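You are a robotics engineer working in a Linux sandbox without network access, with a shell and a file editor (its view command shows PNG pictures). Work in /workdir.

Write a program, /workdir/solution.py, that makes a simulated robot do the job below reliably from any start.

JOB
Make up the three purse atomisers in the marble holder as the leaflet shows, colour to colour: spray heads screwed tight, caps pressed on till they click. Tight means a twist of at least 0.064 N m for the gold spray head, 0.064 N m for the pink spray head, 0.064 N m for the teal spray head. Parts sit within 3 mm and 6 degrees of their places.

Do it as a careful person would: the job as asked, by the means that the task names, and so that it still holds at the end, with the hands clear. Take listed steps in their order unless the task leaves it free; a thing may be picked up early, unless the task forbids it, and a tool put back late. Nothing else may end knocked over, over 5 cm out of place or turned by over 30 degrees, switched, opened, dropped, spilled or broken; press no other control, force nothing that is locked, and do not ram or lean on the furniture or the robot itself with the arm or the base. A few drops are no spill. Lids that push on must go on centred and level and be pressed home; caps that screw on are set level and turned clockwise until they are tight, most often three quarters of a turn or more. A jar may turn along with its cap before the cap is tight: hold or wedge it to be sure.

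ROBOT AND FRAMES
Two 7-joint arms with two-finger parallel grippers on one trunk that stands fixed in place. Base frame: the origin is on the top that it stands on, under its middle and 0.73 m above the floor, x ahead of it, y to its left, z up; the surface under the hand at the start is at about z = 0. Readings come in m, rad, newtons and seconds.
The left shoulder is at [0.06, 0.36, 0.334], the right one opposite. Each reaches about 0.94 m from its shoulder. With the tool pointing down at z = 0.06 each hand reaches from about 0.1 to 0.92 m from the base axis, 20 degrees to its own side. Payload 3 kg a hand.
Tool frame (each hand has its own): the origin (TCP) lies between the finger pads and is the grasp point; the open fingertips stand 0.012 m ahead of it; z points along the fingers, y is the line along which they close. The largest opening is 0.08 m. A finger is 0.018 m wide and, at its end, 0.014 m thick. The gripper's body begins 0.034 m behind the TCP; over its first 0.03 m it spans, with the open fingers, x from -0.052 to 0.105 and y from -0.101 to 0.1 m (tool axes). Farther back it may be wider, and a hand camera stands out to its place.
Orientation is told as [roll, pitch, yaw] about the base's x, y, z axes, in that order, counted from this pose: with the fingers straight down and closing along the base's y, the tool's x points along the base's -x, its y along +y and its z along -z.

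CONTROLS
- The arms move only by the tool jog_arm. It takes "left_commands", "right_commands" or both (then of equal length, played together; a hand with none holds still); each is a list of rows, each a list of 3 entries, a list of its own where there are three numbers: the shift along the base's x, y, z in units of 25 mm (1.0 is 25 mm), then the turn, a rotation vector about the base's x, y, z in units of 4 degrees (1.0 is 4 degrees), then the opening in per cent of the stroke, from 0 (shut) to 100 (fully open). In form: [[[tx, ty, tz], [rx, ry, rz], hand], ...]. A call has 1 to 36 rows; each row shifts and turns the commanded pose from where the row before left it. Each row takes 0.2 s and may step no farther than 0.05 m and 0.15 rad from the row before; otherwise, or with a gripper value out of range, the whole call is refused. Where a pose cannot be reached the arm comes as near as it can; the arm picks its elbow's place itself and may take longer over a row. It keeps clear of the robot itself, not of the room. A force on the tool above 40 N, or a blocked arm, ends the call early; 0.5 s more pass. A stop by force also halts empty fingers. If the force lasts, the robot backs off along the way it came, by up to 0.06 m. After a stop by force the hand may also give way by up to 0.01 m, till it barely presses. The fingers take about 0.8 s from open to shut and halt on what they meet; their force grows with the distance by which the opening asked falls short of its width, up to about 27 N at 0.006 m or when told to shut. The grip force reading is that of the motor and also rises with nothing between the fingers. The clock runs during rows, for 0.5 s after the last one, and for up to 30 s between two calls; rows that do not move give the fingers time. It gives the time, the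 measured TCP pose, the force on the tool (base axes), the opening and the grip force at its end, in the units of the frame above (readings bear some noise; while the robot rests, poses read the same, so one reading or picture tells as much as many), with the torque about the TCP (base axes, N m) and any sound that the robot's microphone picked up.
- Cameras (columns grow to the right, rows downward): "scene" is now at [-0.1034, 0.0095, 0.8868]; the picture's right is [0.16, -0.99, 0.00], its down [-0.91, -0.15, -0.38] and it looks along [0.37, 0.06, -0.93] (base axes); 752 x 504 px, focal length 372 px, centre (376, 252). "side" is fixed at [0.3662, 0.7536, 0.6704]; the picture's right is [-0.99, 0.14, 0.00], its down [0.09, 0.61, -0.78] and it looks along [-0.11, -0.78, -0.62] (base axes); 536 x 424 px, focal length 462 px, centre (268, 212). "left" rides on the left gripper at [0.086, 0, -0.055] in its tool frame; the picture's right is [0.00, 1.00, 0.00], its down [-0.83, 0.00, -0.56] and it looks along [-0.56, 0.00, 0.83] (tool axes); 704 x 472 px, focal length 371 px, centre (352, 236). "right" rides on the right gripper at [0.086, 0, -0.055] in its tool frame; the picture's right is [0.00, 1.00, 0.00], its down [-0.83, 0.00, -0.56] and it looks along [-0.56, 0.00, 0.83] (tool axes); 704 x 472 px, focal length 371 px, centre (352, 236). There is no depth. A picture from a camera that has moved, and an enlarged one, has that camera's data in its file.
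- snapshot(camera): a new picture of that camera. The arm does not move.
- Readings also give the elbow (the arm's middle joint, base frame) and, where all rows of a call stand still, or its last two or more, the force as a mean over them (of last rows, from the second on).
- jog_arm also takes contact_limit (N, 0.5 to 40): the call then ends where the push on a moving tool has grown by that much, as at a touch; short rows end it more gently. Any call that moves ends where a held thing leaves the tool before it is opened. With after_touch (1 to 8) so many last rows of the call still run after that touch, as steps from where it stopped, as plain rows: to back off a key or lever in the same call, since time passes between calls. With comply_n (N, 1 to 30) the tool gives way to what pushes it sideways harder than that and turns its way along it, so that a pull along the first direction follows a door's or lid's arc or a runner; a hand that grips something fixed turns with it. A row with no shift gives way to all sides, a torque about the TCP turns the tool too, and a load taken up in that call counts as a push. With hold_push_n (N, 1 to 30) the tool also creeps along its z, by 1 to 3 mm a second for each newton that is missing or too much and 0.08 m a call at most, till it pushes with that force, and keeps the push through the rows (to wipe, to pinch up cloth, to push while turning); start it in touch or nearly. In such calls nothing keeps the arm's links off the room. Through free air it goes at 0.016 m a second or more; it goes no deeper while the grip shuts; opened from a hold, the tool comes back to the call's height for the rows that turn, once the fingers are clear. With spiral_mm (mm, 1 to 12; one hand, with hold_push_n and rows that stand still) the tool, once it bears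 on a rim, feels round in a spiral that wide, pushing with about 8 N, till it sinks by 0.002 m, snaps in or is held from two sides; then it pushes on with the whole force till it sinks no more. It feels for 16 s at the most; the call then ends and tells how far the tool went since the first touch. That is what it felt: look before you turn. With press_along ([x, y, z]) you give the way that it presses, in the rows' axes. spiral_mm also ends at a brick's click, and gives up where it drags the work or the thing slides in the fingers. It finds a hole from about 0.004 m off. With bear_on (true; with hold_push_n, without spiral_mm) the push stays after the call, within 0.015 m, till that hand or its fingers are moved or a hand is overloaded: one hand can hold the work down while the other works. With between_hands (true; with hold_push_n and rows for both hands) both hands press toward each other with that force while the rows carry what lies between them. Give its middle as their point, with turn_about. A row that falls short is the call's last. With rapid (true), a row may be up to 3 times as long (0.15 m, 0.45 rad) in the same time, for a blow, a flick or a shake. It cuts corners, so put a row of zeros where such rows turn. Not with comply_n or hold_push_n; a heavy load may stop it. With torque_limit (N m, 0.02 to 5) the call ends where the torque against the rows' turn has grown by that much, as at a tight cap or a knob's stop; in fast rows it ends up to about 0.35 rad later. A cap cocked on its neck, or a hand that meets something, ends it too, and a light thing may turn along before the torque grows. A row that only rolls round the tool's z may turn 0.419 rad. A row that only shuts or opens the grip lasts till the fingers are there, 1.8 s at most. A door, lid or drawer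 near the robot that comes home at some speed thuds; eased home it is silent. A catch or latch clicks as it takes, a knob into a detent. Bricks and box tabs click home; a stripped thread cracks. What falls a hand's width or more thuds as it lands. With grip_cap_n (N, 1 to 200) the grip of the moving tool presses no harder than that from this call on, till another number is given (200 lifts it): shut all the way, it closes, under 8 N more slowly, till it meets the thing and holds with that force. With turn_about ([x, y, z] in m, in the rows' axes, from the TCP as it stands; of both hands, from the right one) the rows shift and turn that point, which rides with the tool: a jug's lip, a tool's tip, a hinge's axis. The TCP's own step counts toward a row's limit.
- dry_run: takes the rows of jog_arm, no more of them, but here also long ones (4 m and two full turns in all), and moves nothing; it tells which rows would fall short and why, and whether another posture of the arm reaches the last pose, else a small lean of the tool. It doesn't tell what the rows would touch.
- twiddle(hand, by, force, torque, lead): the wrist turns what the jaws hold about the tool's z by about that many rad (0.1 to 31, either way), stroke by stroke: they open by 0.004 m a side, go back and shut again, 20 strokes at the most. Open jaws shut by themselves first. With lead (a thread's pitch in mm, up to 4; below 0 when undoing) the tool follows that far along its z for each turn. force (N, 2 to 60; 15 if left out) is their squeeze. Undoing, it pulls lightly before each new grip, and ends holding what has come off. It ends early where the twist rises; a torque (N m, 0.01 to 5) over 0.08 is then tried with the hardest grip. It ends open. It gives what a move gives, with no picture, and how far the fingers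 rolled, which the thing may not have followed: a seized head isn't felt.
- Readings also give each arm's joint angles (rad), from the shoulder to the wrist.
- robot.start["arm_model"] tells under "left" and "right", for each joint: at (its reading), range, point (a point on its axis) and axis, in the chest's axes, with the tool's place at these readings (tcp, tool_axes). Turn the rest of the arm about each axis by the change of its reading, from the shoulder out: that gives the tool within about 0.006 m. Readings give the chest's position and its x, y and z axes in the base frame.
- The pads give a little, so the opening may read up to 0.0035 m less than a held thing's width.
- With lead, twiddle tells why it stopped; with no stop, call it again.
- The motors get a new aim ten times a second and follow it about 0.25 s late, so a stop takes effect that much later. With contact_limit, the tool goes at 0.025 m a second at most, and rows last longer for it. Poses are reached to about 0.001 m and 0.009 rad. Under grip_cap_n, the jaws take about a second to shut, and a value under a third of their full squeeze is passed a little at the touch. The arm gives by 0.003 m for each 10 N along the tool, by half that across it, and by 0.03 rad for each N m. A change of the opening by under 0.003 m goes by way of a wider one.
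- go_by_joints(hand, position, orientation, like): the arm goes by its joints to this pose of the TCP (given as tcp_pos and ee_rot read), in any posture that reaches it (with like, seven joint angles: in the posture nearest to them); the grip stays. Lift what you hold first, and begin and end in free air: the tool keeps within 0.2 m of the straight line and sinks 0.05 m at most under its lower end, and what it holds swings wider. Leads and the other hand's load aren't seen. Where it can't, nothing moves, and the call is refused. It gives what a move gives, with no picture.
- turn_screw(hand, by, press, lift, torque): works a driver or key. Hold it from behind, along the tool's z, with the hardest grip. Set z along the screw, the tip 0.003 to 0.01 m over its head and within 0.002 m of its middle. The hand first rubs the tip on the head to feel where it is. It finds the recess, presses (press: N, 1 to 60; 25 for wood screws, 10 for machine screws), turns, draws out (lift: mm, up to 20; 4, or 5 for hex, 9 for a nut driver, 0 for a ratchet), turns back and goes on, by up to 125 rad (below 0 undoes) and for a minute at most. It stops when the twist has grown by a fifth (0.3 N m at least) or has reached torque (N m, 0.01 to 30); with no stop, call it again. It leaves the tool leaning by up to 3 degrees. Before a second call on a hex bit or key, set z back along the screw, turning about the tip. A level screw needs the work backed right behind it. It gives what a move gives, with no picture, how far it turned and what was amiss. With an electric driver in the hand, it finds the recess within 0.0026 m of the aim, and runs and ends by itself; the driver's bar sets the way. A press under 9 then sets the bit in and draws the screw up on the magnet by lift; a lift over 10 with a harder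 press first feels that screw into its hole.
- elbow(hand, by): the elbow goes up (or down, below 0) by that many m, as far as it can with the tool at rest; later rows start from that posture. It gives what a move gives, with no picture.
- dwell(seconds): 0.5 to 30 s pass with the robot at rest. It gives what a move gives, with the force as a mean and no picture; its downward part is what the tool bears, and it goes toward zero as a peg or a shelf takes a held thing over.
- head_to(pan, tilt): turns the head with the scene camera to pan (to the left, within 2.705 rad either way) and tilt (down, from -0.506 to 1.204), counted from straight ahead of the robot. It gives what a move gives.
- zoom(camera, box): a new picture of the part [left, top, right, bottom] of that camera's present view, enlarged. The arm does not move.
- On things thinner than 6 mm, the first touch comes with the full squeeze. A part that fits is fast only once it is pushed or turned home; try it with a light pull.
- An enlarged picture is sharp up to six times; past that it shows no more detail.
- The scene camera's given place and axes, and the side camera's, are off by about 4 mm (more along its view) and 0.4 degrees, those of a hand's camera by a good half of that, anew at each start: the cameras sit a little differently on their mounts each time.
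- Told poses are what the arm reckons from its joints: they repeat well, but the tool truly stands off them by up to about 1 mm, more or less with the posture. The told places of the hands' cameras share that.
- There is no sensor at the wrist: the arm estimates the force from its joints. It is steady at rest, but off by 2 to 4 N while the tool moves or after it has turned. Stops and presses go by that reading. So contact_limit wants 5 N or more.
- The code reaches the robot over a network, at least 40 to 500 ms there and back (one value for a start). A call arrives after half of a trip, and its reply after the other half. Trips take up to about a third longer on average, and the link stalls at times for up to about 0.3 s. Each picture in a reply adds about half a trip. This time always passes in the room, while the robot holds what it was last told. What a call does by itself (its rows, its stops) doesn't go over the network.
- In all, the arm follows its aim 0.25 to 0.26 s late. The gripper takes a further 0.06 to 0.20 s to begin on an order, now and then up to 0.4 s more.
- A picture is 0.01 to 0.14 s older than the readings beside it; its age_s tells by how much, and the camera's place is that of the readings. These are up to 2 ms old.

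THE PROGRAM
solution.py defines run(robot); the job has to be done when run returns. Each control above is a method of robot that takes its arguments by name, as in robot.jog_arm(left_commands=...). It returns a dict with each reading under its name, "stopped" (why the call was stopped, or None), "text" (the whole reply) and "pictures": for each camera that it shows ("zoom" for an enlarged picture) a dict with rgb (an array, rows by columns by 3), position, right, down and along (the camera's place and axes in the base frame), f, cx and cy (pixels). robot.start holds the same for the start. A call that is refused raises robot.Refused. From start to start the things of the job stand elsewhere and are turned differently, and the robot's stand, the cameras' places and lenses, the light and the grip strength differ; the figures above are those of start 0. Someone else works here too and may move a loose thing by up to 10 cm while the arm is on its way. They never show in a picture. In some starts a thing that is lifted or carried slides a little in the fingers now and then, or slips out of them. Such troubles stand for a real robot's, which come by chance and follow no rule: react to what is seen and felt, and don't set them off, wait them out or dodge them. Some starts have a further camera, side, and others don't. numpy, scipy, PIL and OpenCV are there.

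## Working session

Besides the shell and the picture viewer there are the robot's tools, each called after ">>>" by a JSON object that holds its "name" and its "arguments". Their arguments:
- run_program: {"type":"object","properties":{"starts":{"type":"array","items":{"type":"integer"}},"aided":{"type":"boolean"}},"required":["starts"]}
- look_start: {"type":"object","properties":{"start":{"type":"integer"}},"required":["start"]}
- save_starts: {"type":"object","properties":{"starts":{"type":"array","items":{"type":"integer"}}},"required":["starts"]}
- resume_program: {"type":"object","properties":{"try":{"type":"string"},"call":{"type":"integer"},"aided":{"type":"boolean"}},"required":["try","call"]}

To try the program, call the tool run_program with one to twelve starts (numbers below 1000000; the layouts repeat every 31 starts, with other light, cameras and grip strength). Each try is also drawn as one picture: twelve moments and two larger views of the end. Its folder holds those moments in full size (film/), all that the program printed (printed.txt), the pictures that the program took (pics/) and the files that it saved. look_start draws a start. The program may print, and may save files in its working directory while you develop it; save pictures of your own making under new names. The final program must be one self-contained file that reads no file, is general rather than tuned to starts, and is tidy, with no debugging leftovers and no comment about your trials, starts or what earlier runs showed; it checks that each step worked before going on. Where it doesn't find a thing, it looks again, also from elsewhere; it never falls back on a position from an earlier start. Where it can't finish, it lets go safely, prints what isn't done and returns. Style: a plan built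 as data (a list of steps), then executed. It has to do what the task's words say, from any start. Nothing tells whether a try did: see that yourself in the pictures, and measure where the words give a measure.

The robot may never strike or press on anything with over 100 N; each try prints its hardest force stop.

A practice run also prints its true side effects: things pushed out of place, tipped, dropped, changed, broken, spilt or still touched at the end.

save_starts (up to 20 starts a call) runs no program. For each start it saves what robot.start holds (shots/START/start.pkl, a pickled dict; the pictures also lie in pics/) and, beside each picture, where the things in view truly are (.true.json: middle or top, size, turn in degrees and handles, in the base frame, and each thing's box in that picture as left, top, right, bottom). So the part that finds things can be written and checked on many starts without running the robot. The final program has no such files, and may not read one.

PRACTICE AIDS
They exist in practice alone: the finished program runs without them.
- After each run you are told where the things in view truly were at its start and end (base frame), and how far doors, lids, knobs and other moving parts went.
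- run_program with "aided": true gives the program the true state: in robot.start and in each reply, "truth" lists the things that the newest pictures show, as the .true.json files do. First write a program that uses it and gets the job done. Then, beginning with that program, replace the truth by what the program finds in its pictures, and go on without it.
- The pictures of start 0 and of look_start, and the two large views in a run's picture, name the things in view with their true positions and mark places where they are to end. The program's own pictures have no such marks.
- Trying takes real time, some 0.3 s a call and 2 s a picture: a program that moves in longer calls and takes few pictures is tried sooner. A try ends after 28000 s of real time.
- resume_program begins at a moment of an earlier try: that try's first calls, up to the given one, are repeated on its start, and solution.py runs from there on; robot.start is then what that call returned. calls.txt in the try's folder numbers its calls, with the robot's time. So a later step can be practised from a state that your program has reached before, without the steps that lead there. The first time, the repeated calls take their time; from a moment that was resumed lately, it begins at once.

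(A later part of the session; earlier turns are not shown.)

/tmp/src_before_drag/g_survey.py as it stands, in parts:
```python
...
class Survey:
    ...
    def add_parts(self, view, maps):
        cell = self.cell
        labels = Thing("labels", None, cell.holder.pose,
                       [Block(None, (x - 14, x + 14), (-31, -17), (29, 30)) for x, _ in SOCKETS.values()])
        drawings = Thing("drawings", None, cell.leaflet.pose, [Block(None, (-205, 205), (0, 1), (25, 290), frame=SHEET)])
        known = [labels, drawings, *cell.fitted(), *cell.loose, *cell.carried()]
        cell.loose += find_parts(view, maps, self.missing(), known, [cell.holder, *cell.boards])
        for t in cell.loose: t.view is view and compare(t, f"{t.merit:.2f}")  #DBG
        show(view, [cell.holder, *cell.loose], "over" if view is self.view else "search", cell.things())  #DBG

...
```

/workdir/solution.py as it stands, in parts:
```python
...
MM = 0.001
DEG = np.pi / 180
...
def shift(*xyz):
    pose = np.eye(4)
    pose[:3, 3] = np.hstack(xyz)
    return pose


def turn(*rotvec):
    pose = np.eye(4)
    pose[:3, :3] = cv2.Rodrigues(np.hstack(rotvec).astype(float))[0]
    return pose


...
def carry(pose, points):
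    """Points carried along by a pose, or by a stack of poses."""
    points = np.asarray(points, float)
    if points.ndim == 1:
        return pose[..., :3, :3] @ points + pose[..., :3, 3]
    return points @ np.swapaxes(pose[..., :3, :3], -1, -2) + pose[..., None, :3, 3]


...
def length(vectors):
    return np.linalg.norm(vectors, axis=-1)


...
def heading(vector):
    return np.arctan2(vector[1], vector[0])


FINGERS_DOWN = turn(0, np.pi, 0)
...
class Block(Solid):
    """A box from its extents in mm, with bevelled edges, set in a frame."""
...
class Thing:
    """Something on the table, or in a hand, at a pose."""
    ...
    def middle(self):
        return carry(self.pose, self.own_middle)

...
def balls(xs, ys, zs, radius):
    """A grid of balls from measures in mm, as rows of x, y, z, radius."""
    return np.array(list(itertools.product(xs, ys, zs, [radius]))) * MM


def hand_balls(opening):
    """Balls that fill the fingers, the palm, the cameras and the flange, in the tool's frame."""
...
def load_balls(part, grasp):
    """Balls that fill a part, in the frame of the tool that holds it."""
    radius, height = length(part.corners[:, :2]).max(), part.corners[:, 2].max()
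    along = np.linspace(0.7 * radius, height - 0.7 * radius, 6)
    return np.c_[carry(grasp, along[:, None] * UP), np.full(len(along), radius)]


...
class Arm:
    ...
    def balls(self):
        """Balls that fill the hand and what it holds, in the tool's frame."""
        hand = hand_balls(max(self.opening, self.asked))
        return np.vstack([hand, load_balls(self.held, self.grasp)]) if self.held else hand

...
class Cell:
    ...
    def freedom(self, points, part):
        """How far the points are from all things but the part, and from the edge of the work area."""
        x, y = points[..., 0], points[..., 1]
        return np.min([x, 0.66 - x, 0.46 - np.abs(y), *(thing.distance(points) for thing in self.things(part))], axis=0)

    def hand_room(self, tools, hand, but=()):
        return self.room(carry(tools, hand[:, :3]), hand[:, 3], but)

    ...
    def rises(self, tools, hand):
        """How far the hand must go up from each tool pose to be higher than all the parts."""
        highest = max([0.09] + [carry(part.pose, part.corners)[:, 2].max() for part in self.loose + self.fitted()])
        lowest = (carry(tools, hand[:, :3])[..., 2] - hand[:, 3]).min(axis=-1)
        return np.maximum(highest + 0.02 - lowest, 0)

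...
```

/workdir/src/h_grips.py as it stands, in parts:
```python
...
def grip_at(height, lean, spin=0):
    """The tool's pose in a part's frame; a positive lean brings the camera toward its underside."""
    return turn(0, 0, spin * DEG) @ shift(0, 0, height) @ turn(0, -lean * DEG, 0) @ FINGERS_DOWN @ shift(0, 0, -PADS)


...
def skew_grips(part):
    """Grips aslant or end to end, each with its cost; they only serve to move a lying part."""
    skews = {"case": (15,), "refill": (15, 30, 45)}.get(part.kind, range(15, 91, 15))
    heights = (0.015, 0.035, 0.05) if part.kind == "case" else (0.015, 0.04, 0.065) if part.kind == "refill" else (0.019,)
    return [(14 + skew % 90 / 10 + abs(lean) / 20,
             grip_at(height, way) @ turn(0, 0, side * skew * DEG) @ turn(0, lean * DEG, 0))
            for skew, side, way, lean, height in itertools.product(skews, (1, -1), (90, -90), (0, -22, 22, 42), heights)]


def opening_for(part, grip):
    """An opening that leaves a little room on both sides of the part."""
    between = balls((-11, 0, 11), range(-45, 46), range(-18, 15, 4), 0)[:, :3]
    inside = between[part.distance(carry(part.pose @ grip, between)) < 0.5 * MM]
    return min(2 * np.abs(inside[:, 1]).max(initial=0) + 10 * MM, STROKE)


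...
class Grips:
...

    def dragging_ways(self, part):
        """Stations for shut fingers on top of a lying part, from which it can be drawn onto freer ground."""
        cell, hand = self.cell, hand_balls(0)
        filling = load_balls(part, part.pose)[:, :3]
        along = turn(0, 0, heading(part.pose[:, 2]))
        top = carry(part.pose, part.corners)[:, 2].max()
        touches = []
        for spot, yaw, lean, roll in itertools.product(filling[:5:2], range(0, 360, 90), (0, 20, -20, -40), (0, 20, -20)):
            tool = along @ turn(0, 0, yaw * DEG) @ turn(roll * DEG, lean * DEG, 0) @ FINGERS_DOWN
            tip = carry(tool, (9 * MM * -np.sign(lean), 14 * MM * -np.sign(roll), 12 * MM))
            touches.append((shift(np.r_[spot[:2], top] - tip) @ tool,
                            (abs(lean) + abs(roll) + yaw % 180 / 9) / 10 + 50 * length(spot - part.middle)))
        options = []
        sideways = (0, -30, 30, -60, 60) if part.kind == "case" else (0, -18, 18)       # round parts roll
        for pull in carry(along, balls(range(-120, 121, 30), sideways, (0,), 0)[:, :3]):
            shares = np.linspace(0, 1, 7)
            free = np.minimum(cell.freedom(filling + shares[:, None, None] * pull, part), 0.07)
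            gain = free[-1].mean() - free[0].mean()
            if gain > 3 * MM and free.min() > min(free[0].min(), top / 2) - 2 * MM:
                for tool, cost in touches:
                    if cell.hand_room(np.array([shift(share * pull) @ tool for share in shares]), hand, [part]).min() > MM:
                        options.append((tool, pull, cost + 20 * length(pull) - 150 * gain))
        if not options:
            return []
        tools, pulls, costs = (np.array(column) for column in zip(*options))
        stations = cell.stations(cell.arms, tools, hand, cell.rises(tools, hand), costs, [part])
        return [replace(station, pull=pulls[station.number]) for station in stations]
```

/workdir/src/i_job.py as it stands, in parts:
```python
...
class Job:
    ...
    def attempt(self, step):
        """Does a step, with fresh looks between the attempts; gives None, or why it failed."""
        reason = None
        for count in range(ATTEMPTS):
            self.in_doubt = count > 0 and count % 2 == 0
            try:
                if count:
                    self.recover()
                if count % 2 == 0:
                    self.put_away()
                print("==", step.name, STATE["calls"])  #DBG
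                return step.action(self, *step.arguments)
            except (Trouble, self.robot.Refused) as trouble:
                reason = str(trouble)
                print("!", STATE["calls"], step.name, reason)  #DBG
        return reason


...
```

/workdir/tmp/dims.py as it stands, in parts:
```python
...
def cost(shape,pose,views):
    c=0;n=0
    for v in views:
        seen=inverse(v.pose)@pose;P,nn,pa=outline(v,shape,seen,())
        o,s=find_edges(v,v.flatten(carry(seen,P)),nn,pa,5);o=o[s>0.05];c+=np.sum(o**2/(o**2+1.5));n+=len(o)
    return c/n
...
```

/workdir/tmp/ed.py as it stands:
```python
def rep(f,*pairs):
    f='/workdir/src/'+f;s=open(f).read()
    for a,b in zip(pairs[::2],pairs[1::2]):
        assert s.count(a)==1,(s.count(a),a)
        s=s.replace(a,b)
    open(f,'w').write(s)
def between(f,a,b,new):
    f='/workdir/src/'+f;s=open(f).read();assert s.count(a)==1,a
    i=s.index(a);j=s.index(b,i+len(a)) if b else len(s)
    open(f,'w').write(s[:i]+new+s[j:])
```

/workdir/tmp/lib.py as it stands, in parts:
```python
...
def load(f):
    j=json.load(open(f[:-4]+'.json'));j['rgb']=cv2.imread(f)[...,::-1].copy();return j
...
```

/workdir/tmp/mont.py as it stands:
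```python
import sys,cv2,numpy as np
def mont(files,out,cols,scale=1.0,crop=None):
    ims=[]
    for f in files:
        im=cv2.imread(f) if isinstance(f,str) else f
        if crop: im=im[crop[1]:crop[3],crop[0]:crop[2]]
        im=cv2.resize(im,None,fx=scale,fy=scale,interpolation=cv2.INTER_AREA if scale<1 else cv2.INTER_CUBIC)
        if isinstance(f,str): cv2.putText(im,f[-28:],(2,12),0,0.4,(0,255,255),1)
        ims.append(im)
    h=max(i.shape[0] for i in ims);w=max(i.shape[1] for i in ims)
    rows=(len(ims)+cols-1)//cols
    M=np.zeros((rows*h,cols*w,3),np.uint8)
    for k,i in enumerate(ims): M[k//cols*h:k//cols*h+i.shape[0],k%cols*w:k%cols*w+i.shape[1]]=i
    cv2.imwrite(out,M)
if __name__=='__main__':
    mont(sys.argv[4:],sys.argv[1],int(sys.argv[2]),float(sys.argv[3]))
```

```bash
cd /workdir/tmp; python3 - <<'E'
from ed import *
rep('g_survey.py','''        drawings = Thing("drawings", None, cell.leaflet.pose, [Block(''','''        drawings = Thing("drawings", None, cell.leaflet.pose,
                         [Block(''')
between('h_grips.py','    heights = (0.015, 0.035','def opening_for','''    heights = {"case": (0.015, 0.035, 0.05), "refill": (0.015, 0.04, 0.065)}.get(part.kind, (0.019,))
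    choices = itertools.product(skews, (1, -1), (90, -90), (0, -22, 22, 42), heights)
    return [(14 + skew % 90 / 10 + abs(lean) / 20,
             grip_at(height, way) @ turn(0, 0, side * skew * DEG) @ turn(0, lean * DEG, 0))
            for skew, side, way, lean, height in choices]


def touches_on(part):
    """Tool poses with the shut fingertips on top of a lying part, each with its cost."""
    top = carry(part.pose, part.corners)[:, 2].max()
    spots = load_balls(part, part.pose)[:5:2, :3]
    touches = []
    for spot, yaw, lean, roll in itertools.product(spots, range(0, 360, 90), (0, 20, -20, -40), (0, 20, -20)):
        tool = turn(0, 0, heading(part.pose[:, 2]) + yaw * DEG) @ turn(roll * DEG, lean * DEG, 0) @ FINGERS_DOWN
        lowest_corner = carry(tool, (-9 * MM * np.sign(lean), -14 * MM * np.sign(roll), 12 * MM))
        touches.append(((abs(lean) + abs(roll) + yaw % 180 / 9) / 10 + 50 * length(spot - part.middle),
                        shift(np.r_[spot[:2], top] - lowest_corner) @ tool))
    return touches


''')
between('h_grips.py','    def dragging_ways',None,'''    def dragging_ways(self, part):
        """Stations for shut fingers on top of a lying part, from which it can be drawn onto freer ground."""
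        cell, hand, touches = self.cell, hand_balls(0), touches_on(part)
        filling, shares = load_balls(part, part.pose)[:, :3], np.linspace(0, 1, 7)
        sideways = (0, -30, 30, -60, 60) if part.kind == "case" else (0, -18, 18)       # round parts roll
        pulls = balls(range(-120, 121, 30), sideways, (0,), 0)[:, :3]
        options = []
        for pull in carry(turn(0, 0, heading(part.pose[:, 2])), pulls):
            free = np.minimum(cell.freedom(filling + shares[:, None, None] * pull, part), 0.07)
            gain = free[-1].mean() - free[0].mean()
            if gain > 3 * MM and free.min() > min(free[0].min(), part.middle[2]) - 2 * MM:
                way = np.array([shift(share * pull) for share in shares])
                options += [(tool, pull, cost + 20 * length(pull) - 150 * gain) for cost, tool in touches
                            if cell.hand_room(way @ tool, hand, [part]).min() > MM]
        if not options:
            return []
        tools, pulls, costs = (np.array(column) for column in zip(*options))
        stations = cell.stations(cell.arms, tools, hand, cell.rises(tools, hand), costs, [part])
        return [replace(station, pull=pulls[station.number]) for station in stations]


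''')
rep('i_job.py','''            except (Trouble, self.robot.Refused) as trouble:
''','''            except (Trouble, self.robot.Refused, ValueError, cv2.error) as trouble:     # a fit may break down, too
''')
E
./build.sh; python3 - <<'E'
from lib import *
p=Thing('case','gold',shift(.3,0,.0138)@turn(0,0,1)@turn(0,np.pi/2,0))
c=np.array(list(itertools.product((-.009,.009),(-.014,.014),(.012,))))
print({round(carry(t,c)[:,2].min()*1000,1) for _,t in touches_on(p)})
E
timeout 200 python3 t12.py 1 12 | tail -12; ./fk.sh "0.1 5" 8 13; ./build.sh final; awk 'length>120' ../solution.py | wc -l; cp ../solution.py /workdir/tmp/final_v1.py
```

```text
1874 solution.py
{np.float64(27.6)}
14 head carry 5.5 to 101 9
26 refill direct 8.7 1
22 refill carry 16.3 to 90 6
23 cap carry 14.2 to 90 12
19 cap carry 9.9 to 90 4
20 head carry 23.5 to 101 16
23 cap carry 10.5 to 90 12
14 head carry 3.9 to 101 8
8 cap direct 5.6 0
27 case carry 21.1 to 90 4
0 refill carry 5.5 to 90 10
5 refill carry 9.3 to 0 4
--- 8
! DROP case [0.37 0.31 0.01] 90.0
! 79 fit the case of the teal atomiser the part has slipped out of the fingers
! moving teal case 90 to 0 lean 70
All three atomisers are made up.
real 45 cpu 45
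--- 13
! DROP refill [0.32 0.12 0.01] 90.0
! 98 fit the refill of the gold atomiser the part has slipped out of the fingers
! dragging refill [286. 115.  29.   0.  -0.  91.] [-120.   17.    0.]
! dragging refill [344. 116.  29.   0.  -0.  91.] [-120.   17.    0.]
! dragging refill [286. 115.  29.   0.  -0.  91.] [-120.   17.    0.]
! dragging refill [295. 115.  33. -16. -16.  90.] [-120.   17.    0.]
! dragging refill [295. 115.  33.  16. -16. -88.] [-120.   17.    0.]
1784 solution.py
0
```

>>> {"name": "run_program", "arguments": {"starts": [310,343,377,412,445,484,516,548,580,612,644,681], "aided": false}}

```text
start 310: the program ran to its end; ended at 990 s after 418 calls; force stops 0; side effects: none; picture: runs/027_start310/film.png
truly, at the start (base frame, m): marble holder middle [0.329, 0.052, 0.015], turned 131.0 degrees; gold atomiser case middle [0.154, 0.074, 0.035], turned 47.0 degrees; perfume refill middle [0.187, 0.313, 0.046], turned -90.0 degrees; pink atomiser case middle [0.274, 0.378, 0.035], turned -118.0 degrees; perfume refill middle [0.187, 0.257, 0.046], turned -90.0 degrees; teal atomiser case middle [0.397, 0.245, 0.035], turned 116.0 degrees; perfume refill middle [0.188, 0.201, 0.046], turned -90.0 degrees; gold spray head middle [0.46, -0.198, 0.012], turned 84.0 degrees; gold atomiser cap middle [0.093, -0.084, 0.019], turned 28.0 degrees; pink spray head middle [0.29, -0.337, 0.022], turned -28.0 degrees; pink atomiser cap middle [0.063, -0.201, 0.019], turned -130.0 degrees; teal spray head middle [0.126, -0.176, 0.022], turned 178.0 degrees; teal atomiser cap middle [0.411, -0.176, 0.019], turned -177.0 degrees; purse spray leaflet middle [0.556, 0.03, 0.133], turned -88.0 degrees; cap board middle [0.26, -0.185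, 0.006], turned -90.0 degrees
truly, at the end (base frame, m): marble holder middle [0.329, 0.052, 0.015], turned 131.0 degrees; gold atomiser case middle [0.364, 0.0, 0.043], turned -139.0 degrees; perfume refill middle [0.283, 0.094, 0.054], turned -17.0 degrees; pink atomiser case middle [0.323, 0.046, 0.043], turned -139.0 degrees; perfume refill middle [0.323, 0.046, 0.054], turned 87.0 degrees; teal atomiser case middle [0.283, 0.094, 0.043], turned -138.0 degrees; perfume refill middle [0.364, 0.0, 0.054], turned 128.0 degrees; gold spray head middle [0.364, 0.0, 0.09], turned -124.0 degrees; gold atomiser cap middle [0.364, 0.0, 0.099], turned 33.0 degrees; pink spray head middle [0.323, 0.046, 0.09], turned -179.0 degrees; pink atomiser cap middle [0.323, 0.046, 0.099], turned 139.0 degrees; teal spray head middle [0.283, 0.094, 0.09], turned 58.0 degrees; teal atomiser cap middle [0.283, 0.094, 0.099], turned 175.0 degrees
All three atomisers are made up.

start 343: the program ran to its end; ended at 972 s after 414 calls; force stops 0; side effects: none; picture: runs/027_start343/film.png
truly, at the start (base frame, m): marble holder middle [0.363, -0.018, 0.015], turned -1.0 degrees; gold atomiser case middle [0.179, 0.305, 0.035], turned 81.0 degrees; perfume refill middle [0.243, 0.31, 0.046], turned -82.0 degrees; pink atomiser case middle [0.183, 0.194, 0.035], turned -128.0 degrees; perfume refill middle [0.251, 0.254, 0.046], turned -82.0 degrees; teal atomiser case middle [0.439, 0.217, 0.035], turned 112.0 degrees; perfume refill middle [0.258, 0.199, 0.046], turned -82.0 degrees; gold spray head middle [0.204, -0.122, 0.022], turned -4.0 degrees; gold atomiser cap middle [0.198, -0.056, 0.019], turned 173.0 degrees; pink spray head middle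 [0.303, -0.371, 0.022], turned 110.0 degrees; pink atomiser cap middle [0.445, -0.269, 0.019], turned 85.0 degrees; teal spray head middle [0.374, -0.117, 0.022], turned 115.0 degrees; teal atomiser cap middle [0.431, -0.138, 0.019], turned -150.0 degrees; purse spray leaflet middle [0.606, -0.015, 0.133], turned -92.0 degrees; cap board middle [0.31, -0.235, 0.006], turned -90.0 degrees; refill board middle [0.29, 0.259, 0.008], turned -82.0 degrees
truly, at the end (base frame, m): marble holder middle [0.363, -0.018, 0.015], turned -2.0 degrees; gold atomiser case middle [0.302, -0.009, 0.043], turned -91.0 degrees; perfume refill middle [0.302, -0.009, 0.054], turned 123.0 degrees; pink atomiser case middle [0.364, -0.01, 0.043], turned 180.0 degrees; perfume refill middle [0.426, -0.011, 0.054], turned 180.0 degrees; teal atomiser case middle [0.426, -0.012, 0.043], turned 90.0 degrees; perfume refill middle [0.364, -0.01, 0.054], turned 22.0 degrees; gold spray head middle [0.302, -0.009, 0.09], turned -112.0 degrees; gold atomiser cap middle [0.302, -0.009, 0.099], turned 136.0 degrees; pink spray head middle [0.364, -0.01, 0.09], turned 118.0 degrees; pink atomiser cap middle [0.364, -0.01, 0.099], turned -154.0 degrees; teal spray head middle [0.426, -0.012, 0.09], turned -154.0 degrees; teal atomiser cap middle [0.426, -0.012, 0.099], turned -30.0 degrees
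All three atomisers are made up.

start 377: the program ran to its end; ended at 1070 s after 473 calls; force stops 0; side effects: none; picture: runs/027_start377/film.png
truly, at the start (base frame, m): marble holder middle [0.36, 0.017, 0.015], turned 11.0 degrees; gold atomiser case middle [0.227, 0.351, 0.035], turned 8.0 degrees; perfume refill middle [0.307, 0.264, 0.046], turned -96.0 degrees; pink atomiser case middle [0.199, 0.219, 0.035], turned 13.0 degrees; perfume refill middle [0.301, 0.209, 0.046], turned -96.0 degrees; teal atomiser case middle [0.33, 0.345, 0.035], turned 119.0 degrees; perfume refill middle [0.295, 0.153, 0.046], turned -96.0 degrees; gold spray head middle [0.144, -0.272, 0.022], turned 155.0 degrees; gold atomiser cap middle [0.127, 0.008, 0.019], turned -29.0 degrees; pink spray head middle [0.377, -0.089, 0.022], turned -17.0 degrees; pink atomiser cap middle [0.175, -0.198, 0.019], turned -41.0 degrees; teal spray head middle [0.218, -0.069, 0.022], turned 91.0 degrees; teal atomiser cap middle [0.435, -0.384, 0.019], turned 96.0 degrees; purse spray leaflet middle [0.597, 0.024, 0.133], turned -91.0 degrees; cap board middle [0.31, -0.235, 0.006], turned -90.0 degrees; refill board middle [0.34, 0.204, 0.008], turned -96.0 degrees
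truly, at the end (base frame, m): marble holder middle [0.36, 0.017, 0.015], turned 11.0 degrees; gold atomiser case middle [0.298, 0.014, 0.043], turned 11.0 degrees; perfume refill middle [0.42, 0.037, 0.054], turned -87.0 degrees; pink atomiser case middle [0.359, 0.025, 0.043], turned 102.0 degrees; perfume refill middle [0.359, 0.025, 0.054], turned -175.0 degrees; teal atomiser case middle [0.42, 0.037, 0.043], turned -79.0 degrees; perfume refill middle [0.298, 0.013, 0.054], turned -172.0 degrees; gold spray head middle [0.298, 0.014, 0.09], turned 67.0 degrees; gold atomiser cap middle [0.298, 0.014, 0.099], turned -37.0 degrees; pink spray head middle [0.359, 0.025, 0.09], turned 173.0 degrees; pink atomiser cap middle [0.359, 0.025, 0.099], turned -22.0 degrees; teal spray head middle [0.42, 0.037, 0.09], turned -44.0 degrees; teal atomiser cap middle [0.42, 0.037, 0.099], turned -59.0 degrees
All three atomisers are made up.

start 412: the program ran to its end; ended at 2102 s after 1063 calls; force stops 0; side effects: pa cap teal is still touched; picture: runs/027_start412/film.png
truly, at the start (base frame, m): marble holder middle [0.364, -0.013, 0.015], turned -94.0 degrees; gold atomiser case middle [0.132, 0.001, 0.035], turned -52.0 degrees; perfume refill middle [0.243, 0.262, 0.046], turned -84.0 degrees; pink atomiser case middle [0.183, -0.107, 0.035], turned 79.0 degrees; perfume refill middle [0.248, 0.206, 0.046], turned -84.0 degrees; teal atomiser case middle [0.148, 0.234, 0.035], turned 179.0 degrees; perfume refill middle [0.253, 0.15, 0.046], turned -84.0 degrees; gold spray head middle [0.305, -0.414, 0.022], turned -59.0 degrees; gold atomiser cap middle [0.368, -0.349, 0.019], turned 20.0 degrees; pink spray head middle [0.247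, 0.035, 0.022], turned 47.0 degrees; pink atomiser cap middle [0.274, -0.106, 0.019], turned -41.0 degrees; teal spray head middle [0.226, -0.384, 0.022], turned 52.0 degrees; teal atomiser cap middle [0.515, -0.225, 0.015], turned -149.0 degrees; purse spray leaflet middle [0.56, 0.035, 0.133], turned -88.0 degrees; refill board middle [0.288, 0.21, 0.008], turned -84.0 degrees
truly, at the end (base frame, m): marble holder middle [0.364, -0.013, 0.015], turned -94.0 degrees; gold atomiser case middle [0.375, 0.048, 0.043], turned -94.0 degrees; perfume refill middle [0.368, -0.075, 0.054], turned -90.0 degrees; pink atomiser case middle [0.372, -0.014, 0.043], turned 86.0 degrees; perfume refill middle [0.372, -0.015, 0.054], turned -130.0 degrees; teal atomiser case middle [0.368, -0.075, 0.043], turned 178.0 degrees; perfume refill middle [0.375, 0.047, 0.054], turned -119.0 degrees; gold spray head middle [0.375, 0.048, 0.09], turned -135.0 degrees; gold atomiser cap middle [0.375, 0.048, 0.099], turned -57.0 degrees; pink spray head middle [0.372, -0.014, 0.09], turned -155.0 degrees; pink atomiser cap middle [0.372, -0.014, 0.099], turned -30.0 degrees; teal spray head middle [0.368, -0.075, 0.09], turned 167.0 degrees; teal atomiser cap middle [0.345, 0.619, 0.404], turned 21.0 degrees
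Not done: fit the cap of the teal atomiser (the cap is not where it was seen).
Not done: press the teal cap till it clicks (an earlier step failed).

start 445: the program ran to its end; ended at 4165 s after 1732 calls; force stops 0; side effects: none; picture: runs/027_start445/film.png
truly, at the start (base frame, m): marble holder middle [0.162, 0.051, 0.015], turned -109.0 degrees; gold atomiser case middle [0.398, 0.395, 0.035], turned 56.0 degrees; perfume refill middle [0.295, 0.324, 0.046], turned -88.0 degrees; pink atomiser case middle [0.424, 0.072, 0.035], turned -147.0 degrees; perfume refill middle [0.297, 0.268, 0.046], turned -88.0 degrees; teal atomiser case middle [0.284, 0.421, 0.035], turned 176.0 degrees; perfume refill middle [0.299, 0.212, 0.046], turned -88.0 degrees; gold spray head middle [0.372, -0.039, 0.022], turned 162.0 degrees; gold atomiser cap middle [0.358, 0.037, 0.019], turned 88.0 degrees; pink spray head middle [0.178, -0.25, 0.022], turned -99.0 degrees; pink atomiser cap middle [0.183, -0.168, 0.019], turned 11.0 degrees; teal spray head middle [0.382, -0.306, 0.022], turned 93.0 degrees; teal atomiser cap middle [0.444, -0.207, 0.015], turned -83.0 degrees; purse spray leaflet middle [0.596, 0.005, 0.133], turned -97.0 degrees; refill board middle [0.337, 0.27, 0.008], turned -88.0 degrees; cap board middle [0.318, -0.178, 0.006], turned -86.0 degrees
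truly, at the end (base frame, m): marble holder middle [0.162, 0.051, 0.015], turned -109.0 degrees; gold atomiser case middle [0.499, -0.273, 0.014], turned 153.0 degrees; perfume refill middle [0.295, 0.325, 0.046], turned -88.0 degrees; pink atomiser case middle [0.17, 0.048, 0.043], turned -108.0 degrees; perfume refill middle [0.149, -0.011, 0.054], turned -74.0 degrees; teal atomiser case middle [0.149, -0.01, 0.043], turned -109.0 degrees; perfume refill middle [0.169, 0.049, 0.054], turned 23.0 degrees; gold spray head middle [0.372, -0.039, 0.022], turned 162.0 degrees; gold atomiser cap middle [0.359, 0.037, 0.019], turned 88.0 degrees; pink spray head middle [0.17, 0.048, 0.09], turned -15.0 degrees; pink atomiser cap middle [0.17, 0.048, 0.099], turned 84.0 degrees; teal spray head middle [0.149, -0.01, 0.09], turned 176.0 degrees; teal atomiser cap middle [0.149, -0.01, 0.099], turned -4.0 degrees
Not done: fit the case of the gold atomiser (the part has slipped out of the fingers).
Not done: fit the refill of the gold atomiser (an earlier step failed).
Not done: fit the head of the gold atomiser (an earlier step failed).
Not done: screw the gold head tight (an earlier step failed).
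Not done: fit the cap of the gold atomiser (an earlier step failed).
Not done: press the gold cap till it clicks (an earlier step failed).

start 484: the program ran to its end; ended at 1001 s after 413 calls; force stops 0; side effects: none; picture: runs/027_start484/film.png
truly, at the start (base frame, m): marble holder middle [0.315, -0.006, 0.015], turned -12.0 degrees; gold atomiser case middle [0.378, 0.308, 0.035], turned -147.0 degrees; perfume refill middle [0.2, 0.304, 0.046], turned -87.0 degrees; pink atomiser case middle [0.223, 0.386, 0.035], turned 19.0 degrees; perfume refill middle [0.203, 0.248, 0.046], turned -87.0 degrees; teal atomiser case middle [0.364, 0.156, 0.035], turned -40.0 degrees; perfume refill middle [0.206, 0.192, 0.046], turned -87.0 degrees; gold spray head middle [0.039, -0.155, 0.013], turned -127.0 degrees; gold atomiser cap middle [0.152, -0.125, 0.019], turned 82.0 degrees; pink spray head middle [0.145, 0.016, 0.022], turned 47.0 degrees; pink atomiser cap middle [0.142, -0.253, 0.019], turned 147.0 degrees; teal spray head middle [0.099, -0.091, 0.022], turned -70.0 degrees; teal atomiser cap middle [0.214, -0.325, 0.019], turned -101.0 degrees; purse spray leaflet middle [0.555, 0.082, 0.133], turned -90.0 degrees; cap board middle [0.26, -0.185, 0.006], turned -90.0 degrees; refill board middle [0.243, 0.25, 0.008], turned -87.0 degrees
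truly, at the end (base frame, m): marble holder middle [0.315, -0.006, 0.015], turned -12.0 degrees; gold atomiser case middle [0.256, 0.015, 0.043], turned -12.0 degrees; perfume refill middle [0.377, -0.011, 0.054], turned -34.0 degrees; pink atomiser case middle [0.317, 0.002, 0.043], turned -11.0 degrees; perfume refill middle [0.317, 0.001, 0.054], turned 161.0 degrees; teal atomiser case middle [0.377, -0.012, 0.043], turned 169.0 degrees; perfume refill middle [0.256, 0.016, 0.054], turned 172.0 degrees; gold spray head middle [0.256, 0.015, 0.09], turned -147.0 degrees; gold atomiser cap middle [0.256, 0.015, 0.099], turned -118.0 degrees; pink spray head middle [0.317, 0.002, 0.09], turned 34.0 degrees; pink atomiser cap middle [0.317, 0.002, 0.099], turned 74.0 degrees; teal spray head middle [0.377, -0.012, 0.09], turned -78.0 degrees; teal atomiser cap middle [0.377, -0.012, 0.099], turned -142.0 degrees
All three atomisers are made up.

start 516: the program ran to its end; ended at 1205 s after 514 calls; force stops 0; side effects: none; picture: runs/027_start516/film.png
truly, at the start (base frame, m): marble holder middle [0.332, 0.002, 0.015], turned -90.0 degrees; gold atomiser case middle [0.184, 0.118, 0.014], turned -96.0 degrees; perfume refill middle [0.252, 0.277, 0.046], turned -76.0 degrees; pink atomiser case middle [0.256, 0.328, 0.035], turned 138.0 degrees; perfume refill middle [0.265, 0.222, 0.046], turned -76.0 degrees; teal atomiser case middle [0.428, 0.027, 0.035], turned 19.0 degrees; perfume refill middle [0.278, 0.168, 0.046], turned -76.0 degrees; gold spray head middle [0.448, -0.389, 0.022], turned -141.0 degrees; gold atomiser cap middle [0.346, -0.379, 0.019], turned -87.0 degrees; pink spray head middle [0.437, -0.295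, 0.022], turned 103.0 degrees; pink atomiser cap middle [0.261, -0.399, 0.019], turned -15.0 degrees; teal spray head middle [0.165, -0.063, 0.022], turned 111.0 degrees; teal atomiser cap middle [0.232, -0.082, 0.019], turned -44.0 degrees; purse spray leaflet middle [0.612, -0.074, 0.133], turned -93.0 degrees; refill board middle [0.304, 0.232, 0.008], turned -76.0 degrees
truly, at the end (base frame, m): marble holder middle [0.332, 0.002, 0.015], turned -90.0 degrees; gold atomiser case middle [0.34, 0.063, 0.043], turned -89.0 degrees; perfume refill middle [0.341, -0.06, 0.054], turned -140.0 degrees; pink atomiser case middle [0.341, 0.001, 0.043], turned 0.0 degrees; perfume refill middle [0.34, 0.063, 0.054], turned -163.0 degrees; teal atomiser case middle [0.341, -0.061, 0.043], turned 90.0 degrees; perfume refill middle [0.341, 0.002, 0.054], turned -120.0 degrees; gold spray head middle [0.34, 0.063, 0.09], turned -18.0 degrees; gold atomiser cap middle [0.34, 0.063, 0.099], turned 50.0 degrees; pink spray head middle [0.341, 0.001, 0.09], turned -136.0 degrees; pink atomiser cap middle [0.341, 0.001, 0.099], turned -150.0 degrees; teal spray head middle [0.341, -0.061, 0.09], turned 18.0 degrees; teal atomiser cap middle [0.341, -0.061, 0.099], turned -104.0 degrees
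All three atomisers are made up.

start 548: the program ran to its end; ended at 1001 s after 392 calls; force stops 0; side effects: none; picture: runs/027_start548/film.png
truly, at the start (base frame, m): marble holder middle [0.312, -0.005, 0.015], turned -88.0 degrees; gold atomiser case middle [0.186, 0.246, 0.035], turned 81.0 degrees; perfume refill middle [0.284, 0.292, 0.046], turned -91.0 degrees; pink atomiser case middle [0.174, -0.077, 0.035], turned -74.0 degrees; perfume refill middle [0.283, 0.236, 0.046], turned -91.0 degrees; teal atomiser case middle [0.447, 0.203, 0.035], turned -97.0 degrees; perfume refill middle [0.282, 0.18, 0.046], turned -91.0 degrees; gold spray head middle [0.114, -0.174, 0.013], turned 40.0 degrees; gold atomiser cap middle [0.452, -0.051, 0.019], turned -22.0 degrees; pink spray head middle [0.08, 0.073, 0.022], turned 9.0 degrees; pink atomiser cap middle [0.412, -0.113, 0.019], turned -172.0 degrees; teal spray head middle [0.141, -0.144, 0.022], turned 101.0 degrees; teal atomiser cap middle [0.153, -0.239, 0.019], turned 151.0 degrees; purse spray leaflet middle [0.612, -0.019, 0.133], turned -92.0 degrees; refill board middle [0.323, 0.236, 0.008], turned -91.0 degrees
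truly, at the end (base frame, m): marble holder middle [0.312, -0.005, 0.015], turned -88.0 degrees; gold atomiser case middle [0.319, 0.057, 0.043], turned 93.0 degrees; perfume refill middle [0.321, -0.066, 0.054], turned -153.0 degrees; pink atomiser case middle [0.321, -0.004, 0.043], turned 2.0 degrees; perfume refill middle [0.321, -0.005, 0.054], turned -101.0 degrees; teal atomiser case middle [0.322, -0.067, 0.043], turned -178.0 degrees; perfume refill middle [0.319, 0.057, 0.054], turned -71.0 degrees; gold spray head middle [0.319, 0.057, 0.09], turned -139.0 degrees; gold atomiser cap middle [0.319, 0.057, 0.099], turned 53.0 degrees; pink spray head middle [0.321, -0.004, 0.09], turned 102.0 degrees; pink atomiser cap middle [0.321, -0.004, 0.099], turned -82.0 degrees; teal spray head middle [0.322, -0.067, 0.09], turned 17.0 degrees; teal atomiser cap middle [0.322, -0.067, 0.099], turned 36.0 degrees
All three atomisers are made up.

start 580: the program ran to its end; ended at 1211 s after 467 calls; force stops 0; side effects: none; picture: runs/027_start580/film.png
truly, at the start (base frame, m): marble holder middle [0.27, 0.04, 0.015], turned -90.0 degrees; gold atomiser case middle [0.23, 0.386, 0.035], turned 135.0 degrees; perfume refill middle [0.22, 0.32, 0.046], turned -90.0 degrees; pink atomiser case middle [0.183, -0.073, 0.035], turned 57.0 degrees; perfume refill middle [0.22, 0.264, 0.046], turned -90.0 degrees; teal atomiser case middle [0.163, 0.255, 0.026], turned 0.0 degrees; perfume refill middle [0.22, 0.208, 0.046], turned -90.0 degrees; gold spray head middle [0.383, -0.28, 0.022], turned -170.0 degrees; gold atomiser cap middle [0.359, -0.039, 0.019], turned -132.0 degrees; pink spray head middle [0.114, 0.056, 0.022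], turned -143.0 degrees; pink atomiser cap middle [0.186, 0.02, 0.019], turned -8.0 degrees; teal spray head middle [0.262, -0.341, 0.022], turned 75.0 degrees; teal atomiser cap middle [0.125, -0.078, 0.019], turned -1.0 degrees; purse spray leaflet middle [0.504, 0.017, 0.133], turned -89.0 degrees; cap board middle [0.26, -0.185, 0.006], turned -90.0 degrees; refill board middle [0.26, 0.264, 0.008], turned -90.0 degrees
truly, at the end (base frame, m): marble holder middle [0.27, 0.04, 0.015], turned -90.0 degrees; gold atomiser case middle [0.278, 0.102, 0.043], turned -180.0 degrees; perfume refill middle [0.278, 0.103, 0.054], turned 106.0 degrees; pink atomiser case middle [0.278, 0.04, 0.043], turned 180.0 degrees; perfume refill middle [0.278, -0.023, 0.054], turned -147.0 degrees; teal atomiser case middle [0.278, -0.022, 0.043], turned 91.0 degrees; perfume refill middle [0.278, 0.041, 0.054], turned -110.0 degrees; gold spray head middle [0.278, 0.102, 0.09], turned -94.0 degrees; gold atomiser cap middle [0.278, 0.102, 0.099], turned -149.0 degrees; pink spray head middle [0.278, 0.04, 0.09], turned -102.0 degrees; pink atomiser cap middle [0.278, 0.04, 0.099], turned 127.0 degrees; teal spray head middle [0.278, -0.022, 0.09], turned 43.0 degrees; teal atomiser cap middle [0.278, -0.022, 0.099], turned -13.0 degrees
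All three atomisers are made up.

start 612: the program ran to its end; ended at 1024 s after 388 calls; force stops 0; side effects: none; picture: runs/027_start612/film.png
truly, at the start (base frame, m): marble holder middle [0.313, -0.008, 0.015], turned -89.0 degrees; gold atomiser case middle [0.426, 0.109, 0.035], turned -103.0 degrees; perfume refill middle [0.283, 0.306, 0.046], turned -85.0 degrees; pink atomiser case middle [0.287, -0.152, 0.047], turned -45.0 degrees; perfume refill middle [0.289, 0.251, 0.046], turned -85.0 degrees; teal atomiser case middle [0.198, 0.246, 0.035], turned 67.0 degrees; perfume refill middle [0.294, 0.195, 0.046], turned -85.0 degrees; gold spray head middle [0.388, -0.352, 0.022], turned -159.0 degrees; gold atomiser cap middle [0.416, -0.055, 0.019], turned 104.0 degrees; pink spray head middle [0.188, -0.047, 0.022], turned -24.0 degrees; pink atomiser cap middle [0.279, -0.376, 0.019], turned -132.0 degrees; teal spray head middle [0.119, -0.043, 0.022], turned -27.0 degrees; teal atomiser cap middle [0.125, -0.144, 0.019], turned 25.0 degrees; purse spray leaflet middle [0.598, 0.061, 0.133], turned -87.0 degrees; cap board middle [0.31, -0.235, 0.006], turned -90.0 degrees; refill board middle [0.328, 0.254, 0.008], turned -85.0 degrees
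truly, at the end (base frame, m): marble holder middle [0.313, -0.008, 0.015], turned -89.0 degrees; gold atomiser case middle [0.32, 0.055, 0.043], turned 1.0 degrees; perfume refill middle [0.322, -0.071, 0.054], turned -131.0 degrees; pink atomiser case middle [0.321, -0.008, 0.043], turned -88.0 degrees; perfume refill middle [0.322, -0.007, 0.054], turned -102.0 degrees; teal atomiser case middle [0.322, -0.07, 0.043], turned 2.0 degrees; perfume refill middle [0.32, 0.054, 0.054], turned -81.0 degrees; gold spray head middle [0.32, 0.055, 0.09], turned 22.0 degrees; gold atomiser cap middle [0.32, 0.055, 0.099], turned 59.0 degrees; pink spray head middle [0.321, -0.008, 0.09], turned 151.0 degrees; pink atomiser cap middle [0.321, -0.008, 0.099], turned 63.0 degrees; teal spray head middle [0.322, -0.07, 0.09], turned 170.0 degrees; teal atomiser cap middle [0.322, -0.07, 0.099], turned 105.0 degrees
All three atomisers are made up.

start 644: the program ran to its end; ended at 962 s after 368 calls; force stops 0; side effects: none; picture: runs/027_start644/film.png
truly, at the start (base frame, m): marble holder middle [0.174, -0.019, 0.015], turned 99.0 degrees; gold atomiser case middle [0.414, 0.228, 0.035], turned 89.0 degrees; perfume refill middle [0.261, 0.297, 0.046], turned -89.0 degrees; pink atomiser case middle [0.405, 0.35, 0.035], turned 161.0 degrees; perfume refill middle [0.262, 0.241, 0.046], turned -89.0 degrees; teal atomiser case middle [0.174, 0.271, 0.035], turned 76.0 degrees; perfume refill middle [0.264, 0.185, 0.046], turned -89.0 degrees; gold spray head middle [0.367, -0.402, 0.022], turned 28.0 degrees; gold atomiser cap middle [0.449, -0.076, 0.019], turned 29.0 degrees; pink spray head middle [0.44, 0.072, 0.022], turned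 -129.0 degrees; pink atomiser cap middle [0.29, -0.416, 0.019], turned -9.0 degrees; teal spray head middle [0.353, -0.088, 0.022], turned -158.0 degrees; teal atomiser cap middle [0.147, -0.182, 0.019], turned -98.0 degrees; purse spray leaflet middle [0.603, -0.006, 0.133], turned -88.0 degrees; cap board middle [0.36, -0.241, 0.006], turned -93.0 degrees; refill board middle [0.302, 0.242, 0.008], turned -89.0 degrees
truly, at the end (base frame, m): marble holder middle [0.174, -0.019, 0.015], turned 99.0 degrees; gold atomiser case middle [0.176, -0.082, 0.043], turned 8.0 degrees; perfume refill middle [0.157, 0.04, 0.054], turned -140.0 degrees; pink atomiser case middle [0.166, -0.021, 0.043], turned 101.0 degrees; perfume refill middle [0.166, -0.02, 0.054], turned -73.0 degrees; teal atomiser case middle [0.156, 0.04, 0.043], turned 100.0 degrees; perfume refill middle [0.177, -0.082, 0.054], turned -155.0 degrees; gold spray head middle [0.176, -0.082, 0.09], turned 51.0 degrees; gold atomiser cap middle [0.176, -0.082, 0.099], turned 174.0 degrees; pink spray head middle [0.166, -0.021, 0.09], turned -163.0 degrees; pink atomiser cap middle [0.166, -0.021, 0.099], turned -104.0 degrees; teal spray head middle [0.156, 0.04, 0.09], turned 88.0 degrees; teal atomiser cap middle [0.156, 0.04, 0.099], turned -15.0 degrees
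All three atomisers are made up.

start 681: the program ran to its end; ended at 898 s after 369 calls; force stops 0; side effects: none; picture: runs/027_start681/film.png
truly, at the start (base frame, m): marble holder middle [0.297, 0.013, 0.015], turned 3.0 degrees; gold atomiser case middle [0.165, 0.069, 0.035], turned -6.0 degrees; perfume refill middle [0.17, 0.271, 0.046], turned -90.0 degrees; pink atomiser case middle [0.305, 0.108, 0.035], turned -10.0 degrees; perfume refill middle [0.17, 0.215, 0.046], turned -90.0 degrees; teal atomiser case middle [0.313, 0.326, 0.035], turned -117.0 degrees; perfume refill middle [0.17, 0.159, 0.046], turned -90.0 degrees; gold spray head middle [0.243, -0.371, 0.022], turned 57.0 degrees; gold atomiser cap middle [0.06, -0.176, 0.019], turned -140.0 degrees; pink spray head middle [0.137, -0.024, 0.022], turned 22.0 degrees; pink atomiser cap middle [0.335, -0.326, 0.019], turned 110.0 degrees; teal spray head middle [0.372, -0.227, 0.022], turned 12.0 degrees; teal atomiser cap middle [0.27, -0.095, 0.019], turned -36.0 degrees; purse spray leaflet middle [0.51, -0.01, 0.133], turned -90.0 degrees; refill board middle [0.21, 0.215, 0.008], turned -90.0 degrees; cap board middle [0.21, -0.235, 0.006], turned -90.0 degrees
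truly, at the end (base frame, m): marble holder middle [0.297, 0.013, 0.015], turned 3.0 degrees; gold atomiser case middle [0.235, 0.017, 0.043], turned 93.0 degrees; perfume refill middle [0.359, 0.023, 0.054], turned 3.0 degrees; pink atomiser case middle [0.296, 0.021, 0.043], turned -86.0 degrees; perfume refill middle [0.297, 0.02, 0.054], turned -7.0 degrees; teal atomiser case middle [0.359, 0.023, 0.043], turned 3.0 degrees; perfume refill middle [0.236, 0.017, 0.054], turned -161.0 degrees; gold spray head middle [0.235, 0.017, 0.09], turned 167.0 degrees; gold atomiser cap middle [0.235, 0.017, 0.099], turned 167.0 degrees; pink spray head middle [0.296, 0.021, 0.09], turned -156.0 degrees; pink atomiser cap middle [0.296, 0.021, 0.099], turned -96.0 degrees; teal spray head middle [0.359, 0.023, 0.09], turned 17.0 degrees; teal atomiser cap middle [0.359, 0.023, 0.099], turned 175.0 degrees
All three atomisers are made up.
```

```bash
cd /workdir; cat > tmp/hz.py <<'E'
# hand zoom pictures of a run, with call numbers
import json,glob,sys,numpy as np
d=sys.argv[1];calls=[l.split() for l in open(d+'/calls.txt') if l.split()[-1] in('zoom','snapshot')]
fs=sorted(glob.glob(d+'/pics/*.json'),key=lambda f:int(f.split('/')[-1].split('_')[0]));fs=[f for f in fs if not f.split('/')[-1].startswith('000')]
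print(len(calls),len(fs),file=sys.stderr)
for c,f in zip(calls,fs):
    j=json.load(open(f))
    if j['position'][2]<.6: print(c[0],f.split('/')[-1][:-5],np.round(j['position'],2).tolist(),np.round(j['along'],1).tolist())
E
python3 tmp/hz.py runs/027_start445 | sed -n 7,50p; python3 tmp/hz.py runs/027_start412 | tail -32 | head -12
```

```text
30 037_zoom [0.35, 0.33, 0.18] [0.3, 0.5, -0.8]
66 082_zoom [0.42, -0.07, 0.27] [-0.5, 0.2, -0.8]
71 088_zoom [0.35, -0.06, 0.18] [-0.5, 0.3, -0.8]
87 107_zoom [0.26, -0.03, 0.18] [0.4, 0.4, -0.8]
108 132_zoom [0.43, -0.34, 0.18] [0.6, -0.0, -0.8]
128 155_zoom [0.43, -0.34, 0.18] [0.6, -0.0, -0.8]
149 179_zoom [0.43, -0.34, 0.18] [0.6, -0.0, -0.8]
168 200_zoom [0.43, -0.34, 0.18] [0.6, -0.0, -0.8]
187 221_zoom [0.43, -0.34, 0.18] [0.6, -0.0, -0.8]
207 243_zoom [0.43, -0.34, 0.18] [0.6, -0.0, -0.8]
231 268_zoom [0.37, -0.34, 0.27] [0.6, -0.0, -0.8]
235 273_zoom [0.43, -0.34, 0.18] [0.6, -0.0, -0.8]
254 293_zoom [0.37, -0.34, 0.27] [0.6, -0.0, -0.8]
258 297_zoom [0.43, -0.34, 0.18] [0.6, -0.0, -0.8]
276 316_zoom [0.37, -0.34, 0.27] [0.6, -0.0, -0.8]
280 321_zoom [0.43, -0.34, 0.18] [0.6, -0.0, -0.8]
300 342_zoom [0.37, -0.34, 0.27] [0.6, -0.0, -0.8]
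304 346_zoom [0.43, -0.34, 0.18] [0.6, -0.0, -0.8]
322 365_zoom [0.37, -0.34, 0.27] [0.6, -0.0, -0.8]
326 370_zoom [0.43, -0.34, 0.18] [0.6, 0.0, -0.8]
346 391_zoom [0.37, -0.34, 0.27] [0.6, -0.0, -0.8]
350 395_zoom [0.43, -0.34, 0.18] [0.6, -0.0, -0.8]
370 416_zoom [0.37, -0.34, 0.27] [0.6, 0.0, -0.8]
374 420_zoom [0.43, -0.34, 0.18] [0.6, 0.0, -0.8]
397 444_zoom [0.43, -0.34, 0.18] [0.6, 0.0, -0.8]
416 464_zoom [0.43, -0.34, 0.18] [0.6, 0.0, -0.8]
437 486_zoom [0.43, -0.34, 0.18] [0.6, 0.0, -0.8]
458 508_zoom [0.43, -0.34, 0.18] [0.6, 0.0, -0.8]
478 529_zoom [0.43, -0.34, 0.18] [0.6, 0.0, -0.8]
499 551_zoom [0.43, -0.34, 0.18] [0.6, -0.0, -0.8]
519 572_zoom [0.43, -0.34, 0.18] [0.6, -0.0, -0.8]
543 596_zoom [0.37, -0.34, 0.27] [0.6, -0.0, -0.8]
547 600_zoom [0.43, -0.34, 0.18] [0.6, -0.0, -0.8]
567 621_zoom [0.37, -0.34, 0.27] [0.6, -0.0, -0.8]
571 625_zoom [0.43, -0.34, 0.18] [0.6, -0.0, -0.8]
591 646_zoom [0.37, -0.34, 0.27] [0.6, -0.0, -0.8]
595 650_zoom [0.43, -0.34, 0.18] [0.6, -0.0, -0.8]
614 670_zoom [0.37, -0.34, 0.27] [0.6, -0.0, -0.8]
618 674_zoom [0.43, -0.34, 0.18] [0.6, -0.0, -0.8]
638 694_zoom [0.37, -0.34, 0.27] [0.6, -0.0, -0.8]
642 698_zoom [0.43, -0.34, 0.18] [0.6, -0.0, -0.8]
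662 719_zoom [0.37, -0.34, 0.27] [0.6, -0.0, -0.8]
666 723_zoom [0.43, -0.34, 0.18] [0.6, -0.0, -0.8]
686 744_zoom [0.37, -0.34, 0.27] [0.6, -0.0, -0.8]
834 897_zoom [0.24, -0.15, 0.27] [-0.5, -0.2, -0.8]
842 905_zoom [0.24, 0.15, 0.27] [-0.5, 0.2, -0.8]
845 908_zoom [0.35, 0.0, 0.27] [0.6, -0.0, -0.8]
852 915_zoom [0.39, -0.11, 0.27] [0.4, -0.4, -0.8]
855 918_zoom [0.39, 0.11, 0.27] [0.4, 0.4, -0.8]
859 922_zoom [0.39, -0.47, 0.27] [0.4, 0.4, -0.8]
866 929_zoom [0.39, 0.29, 0.22] [0.4, 0.4, -0.8]
887 951_zoom [0.44, -0.05, 0.27] [-0.5, 0.2, -0.8]
890 954_zoom [0.37, -0.08, 0.27] [-0.3, -0.5, -0.8]
898 962_zoom [0.37, 0.07, 0.27] [-0.3, 0.5, -0.8]
906 970_zoom [0.33, -0.24, 0.27] [-0.1, -0.6, -0.8]
914 978_zoom [0.34, -0.63, 0.27] [-0.4, 0.4, -0.8]451 451
277 277
```

```bash
cd /workdir; python3 tmp/hz.py runs/027_start412 | sed -n 55,70p; P=runs/027_start445/pics; python3 tmp/mont.py /tmp/a.png 3 0.55 $P/037_zoom.png $P/082_zoom.png $P/088_zoom.png $P/107_zoom.png $P/132_zoom.png $P/155_zoom.png; sed -n '100,130p' runs/027_start445/calls.txt | awk '{printf "%s %s %s; ",$1,$2,$4}'
```

```text
370 421_zoom [0.4, 0.07, 0.21] [-0.2, -0.5, -0.8]
372 423_zoom [0.4, 0.07, 0.19] [-0.2, -0.5, -0.8]
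378 429_zoom [0.4, 0.07, 0.2] [-0.2, -0.5, -0.8]
383 435_zoom [0.53, -0.22, 0.25] [0.2, 0.1, -1.0]
414 467_zoom [0.44, -0.05, 0.27] [-0.5, 0.2, -0.8]
417 470_zoom [0.37, -0.08, 0.27] [-0.3, -0.5, -0.8]
425 478_zoom [0.37, 0.07, 0.27] [-0.3, 0.5, -0.8]
433 486_zoom [0.33, -0.24, 0.27] [-0.1, -0.6, -0.8]
439 493_zoom [0.39, -0.53, 0.27] [-0.6, 0.0, -0.8]
457 511_zoom [0.44, -0.05, 0.27] [-0.5, 0.2, -0.8]
460 514_zoom [0.37, -0.07, 0.27] [-0.3, -0.5, -0.8]
466 520_zoom [0.37, 0.07, 0.27] [-0.3, 0.5, -0.8]
472 527_zoom [0.33, -0.24, 0.27] [-0.1, -0.6, -0.8]
478 533_zoom [0.36, -0.62, 0.27] [-0.4, 0.4, -0.8]
496 551_zoom [0.44, -0.05, 0.27] [-0.5, 0.2, -0.8]
499 554_zoom [0.37, -0.07, 0.27] [-0.3, -0.5, -0.8]
100 217.8 go_by_joints; 101 218.0 zoom; 102 218.3 zoom; 103 218.6 zoom; 104 218.9 zoom; 105 235.4 go_by_joints; 106 235.6 dry_run; 107 237.2 jog_arm; 108 237.4 zoom; 109 239.1 jog_arm; 110 240.7 jog_arm; 111 245.6 jog_arm; 112 247.2 jog_arm; 113 250.3 jog_arm; 114 251.2 go_by_joints; 115 251.4 dry_run; 116 256.6 jog_arm; 117 260.2 jog_arm; 118 261.5 jog_arm; 119 264.0 jog_arm; 120 267.1 go_by_joints; 121 267.4 zoom; 122 267.7 zoom; 123 268.0 zoom; 124 268.3 zoom; 125 286.0 go_by_joints; 126 286.3 dry_run; 127 287.8 jog_arm; 128 288.0 zoom; 129 289.7 jog_arm; 130 291.2 jog_arm; 277 277
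```

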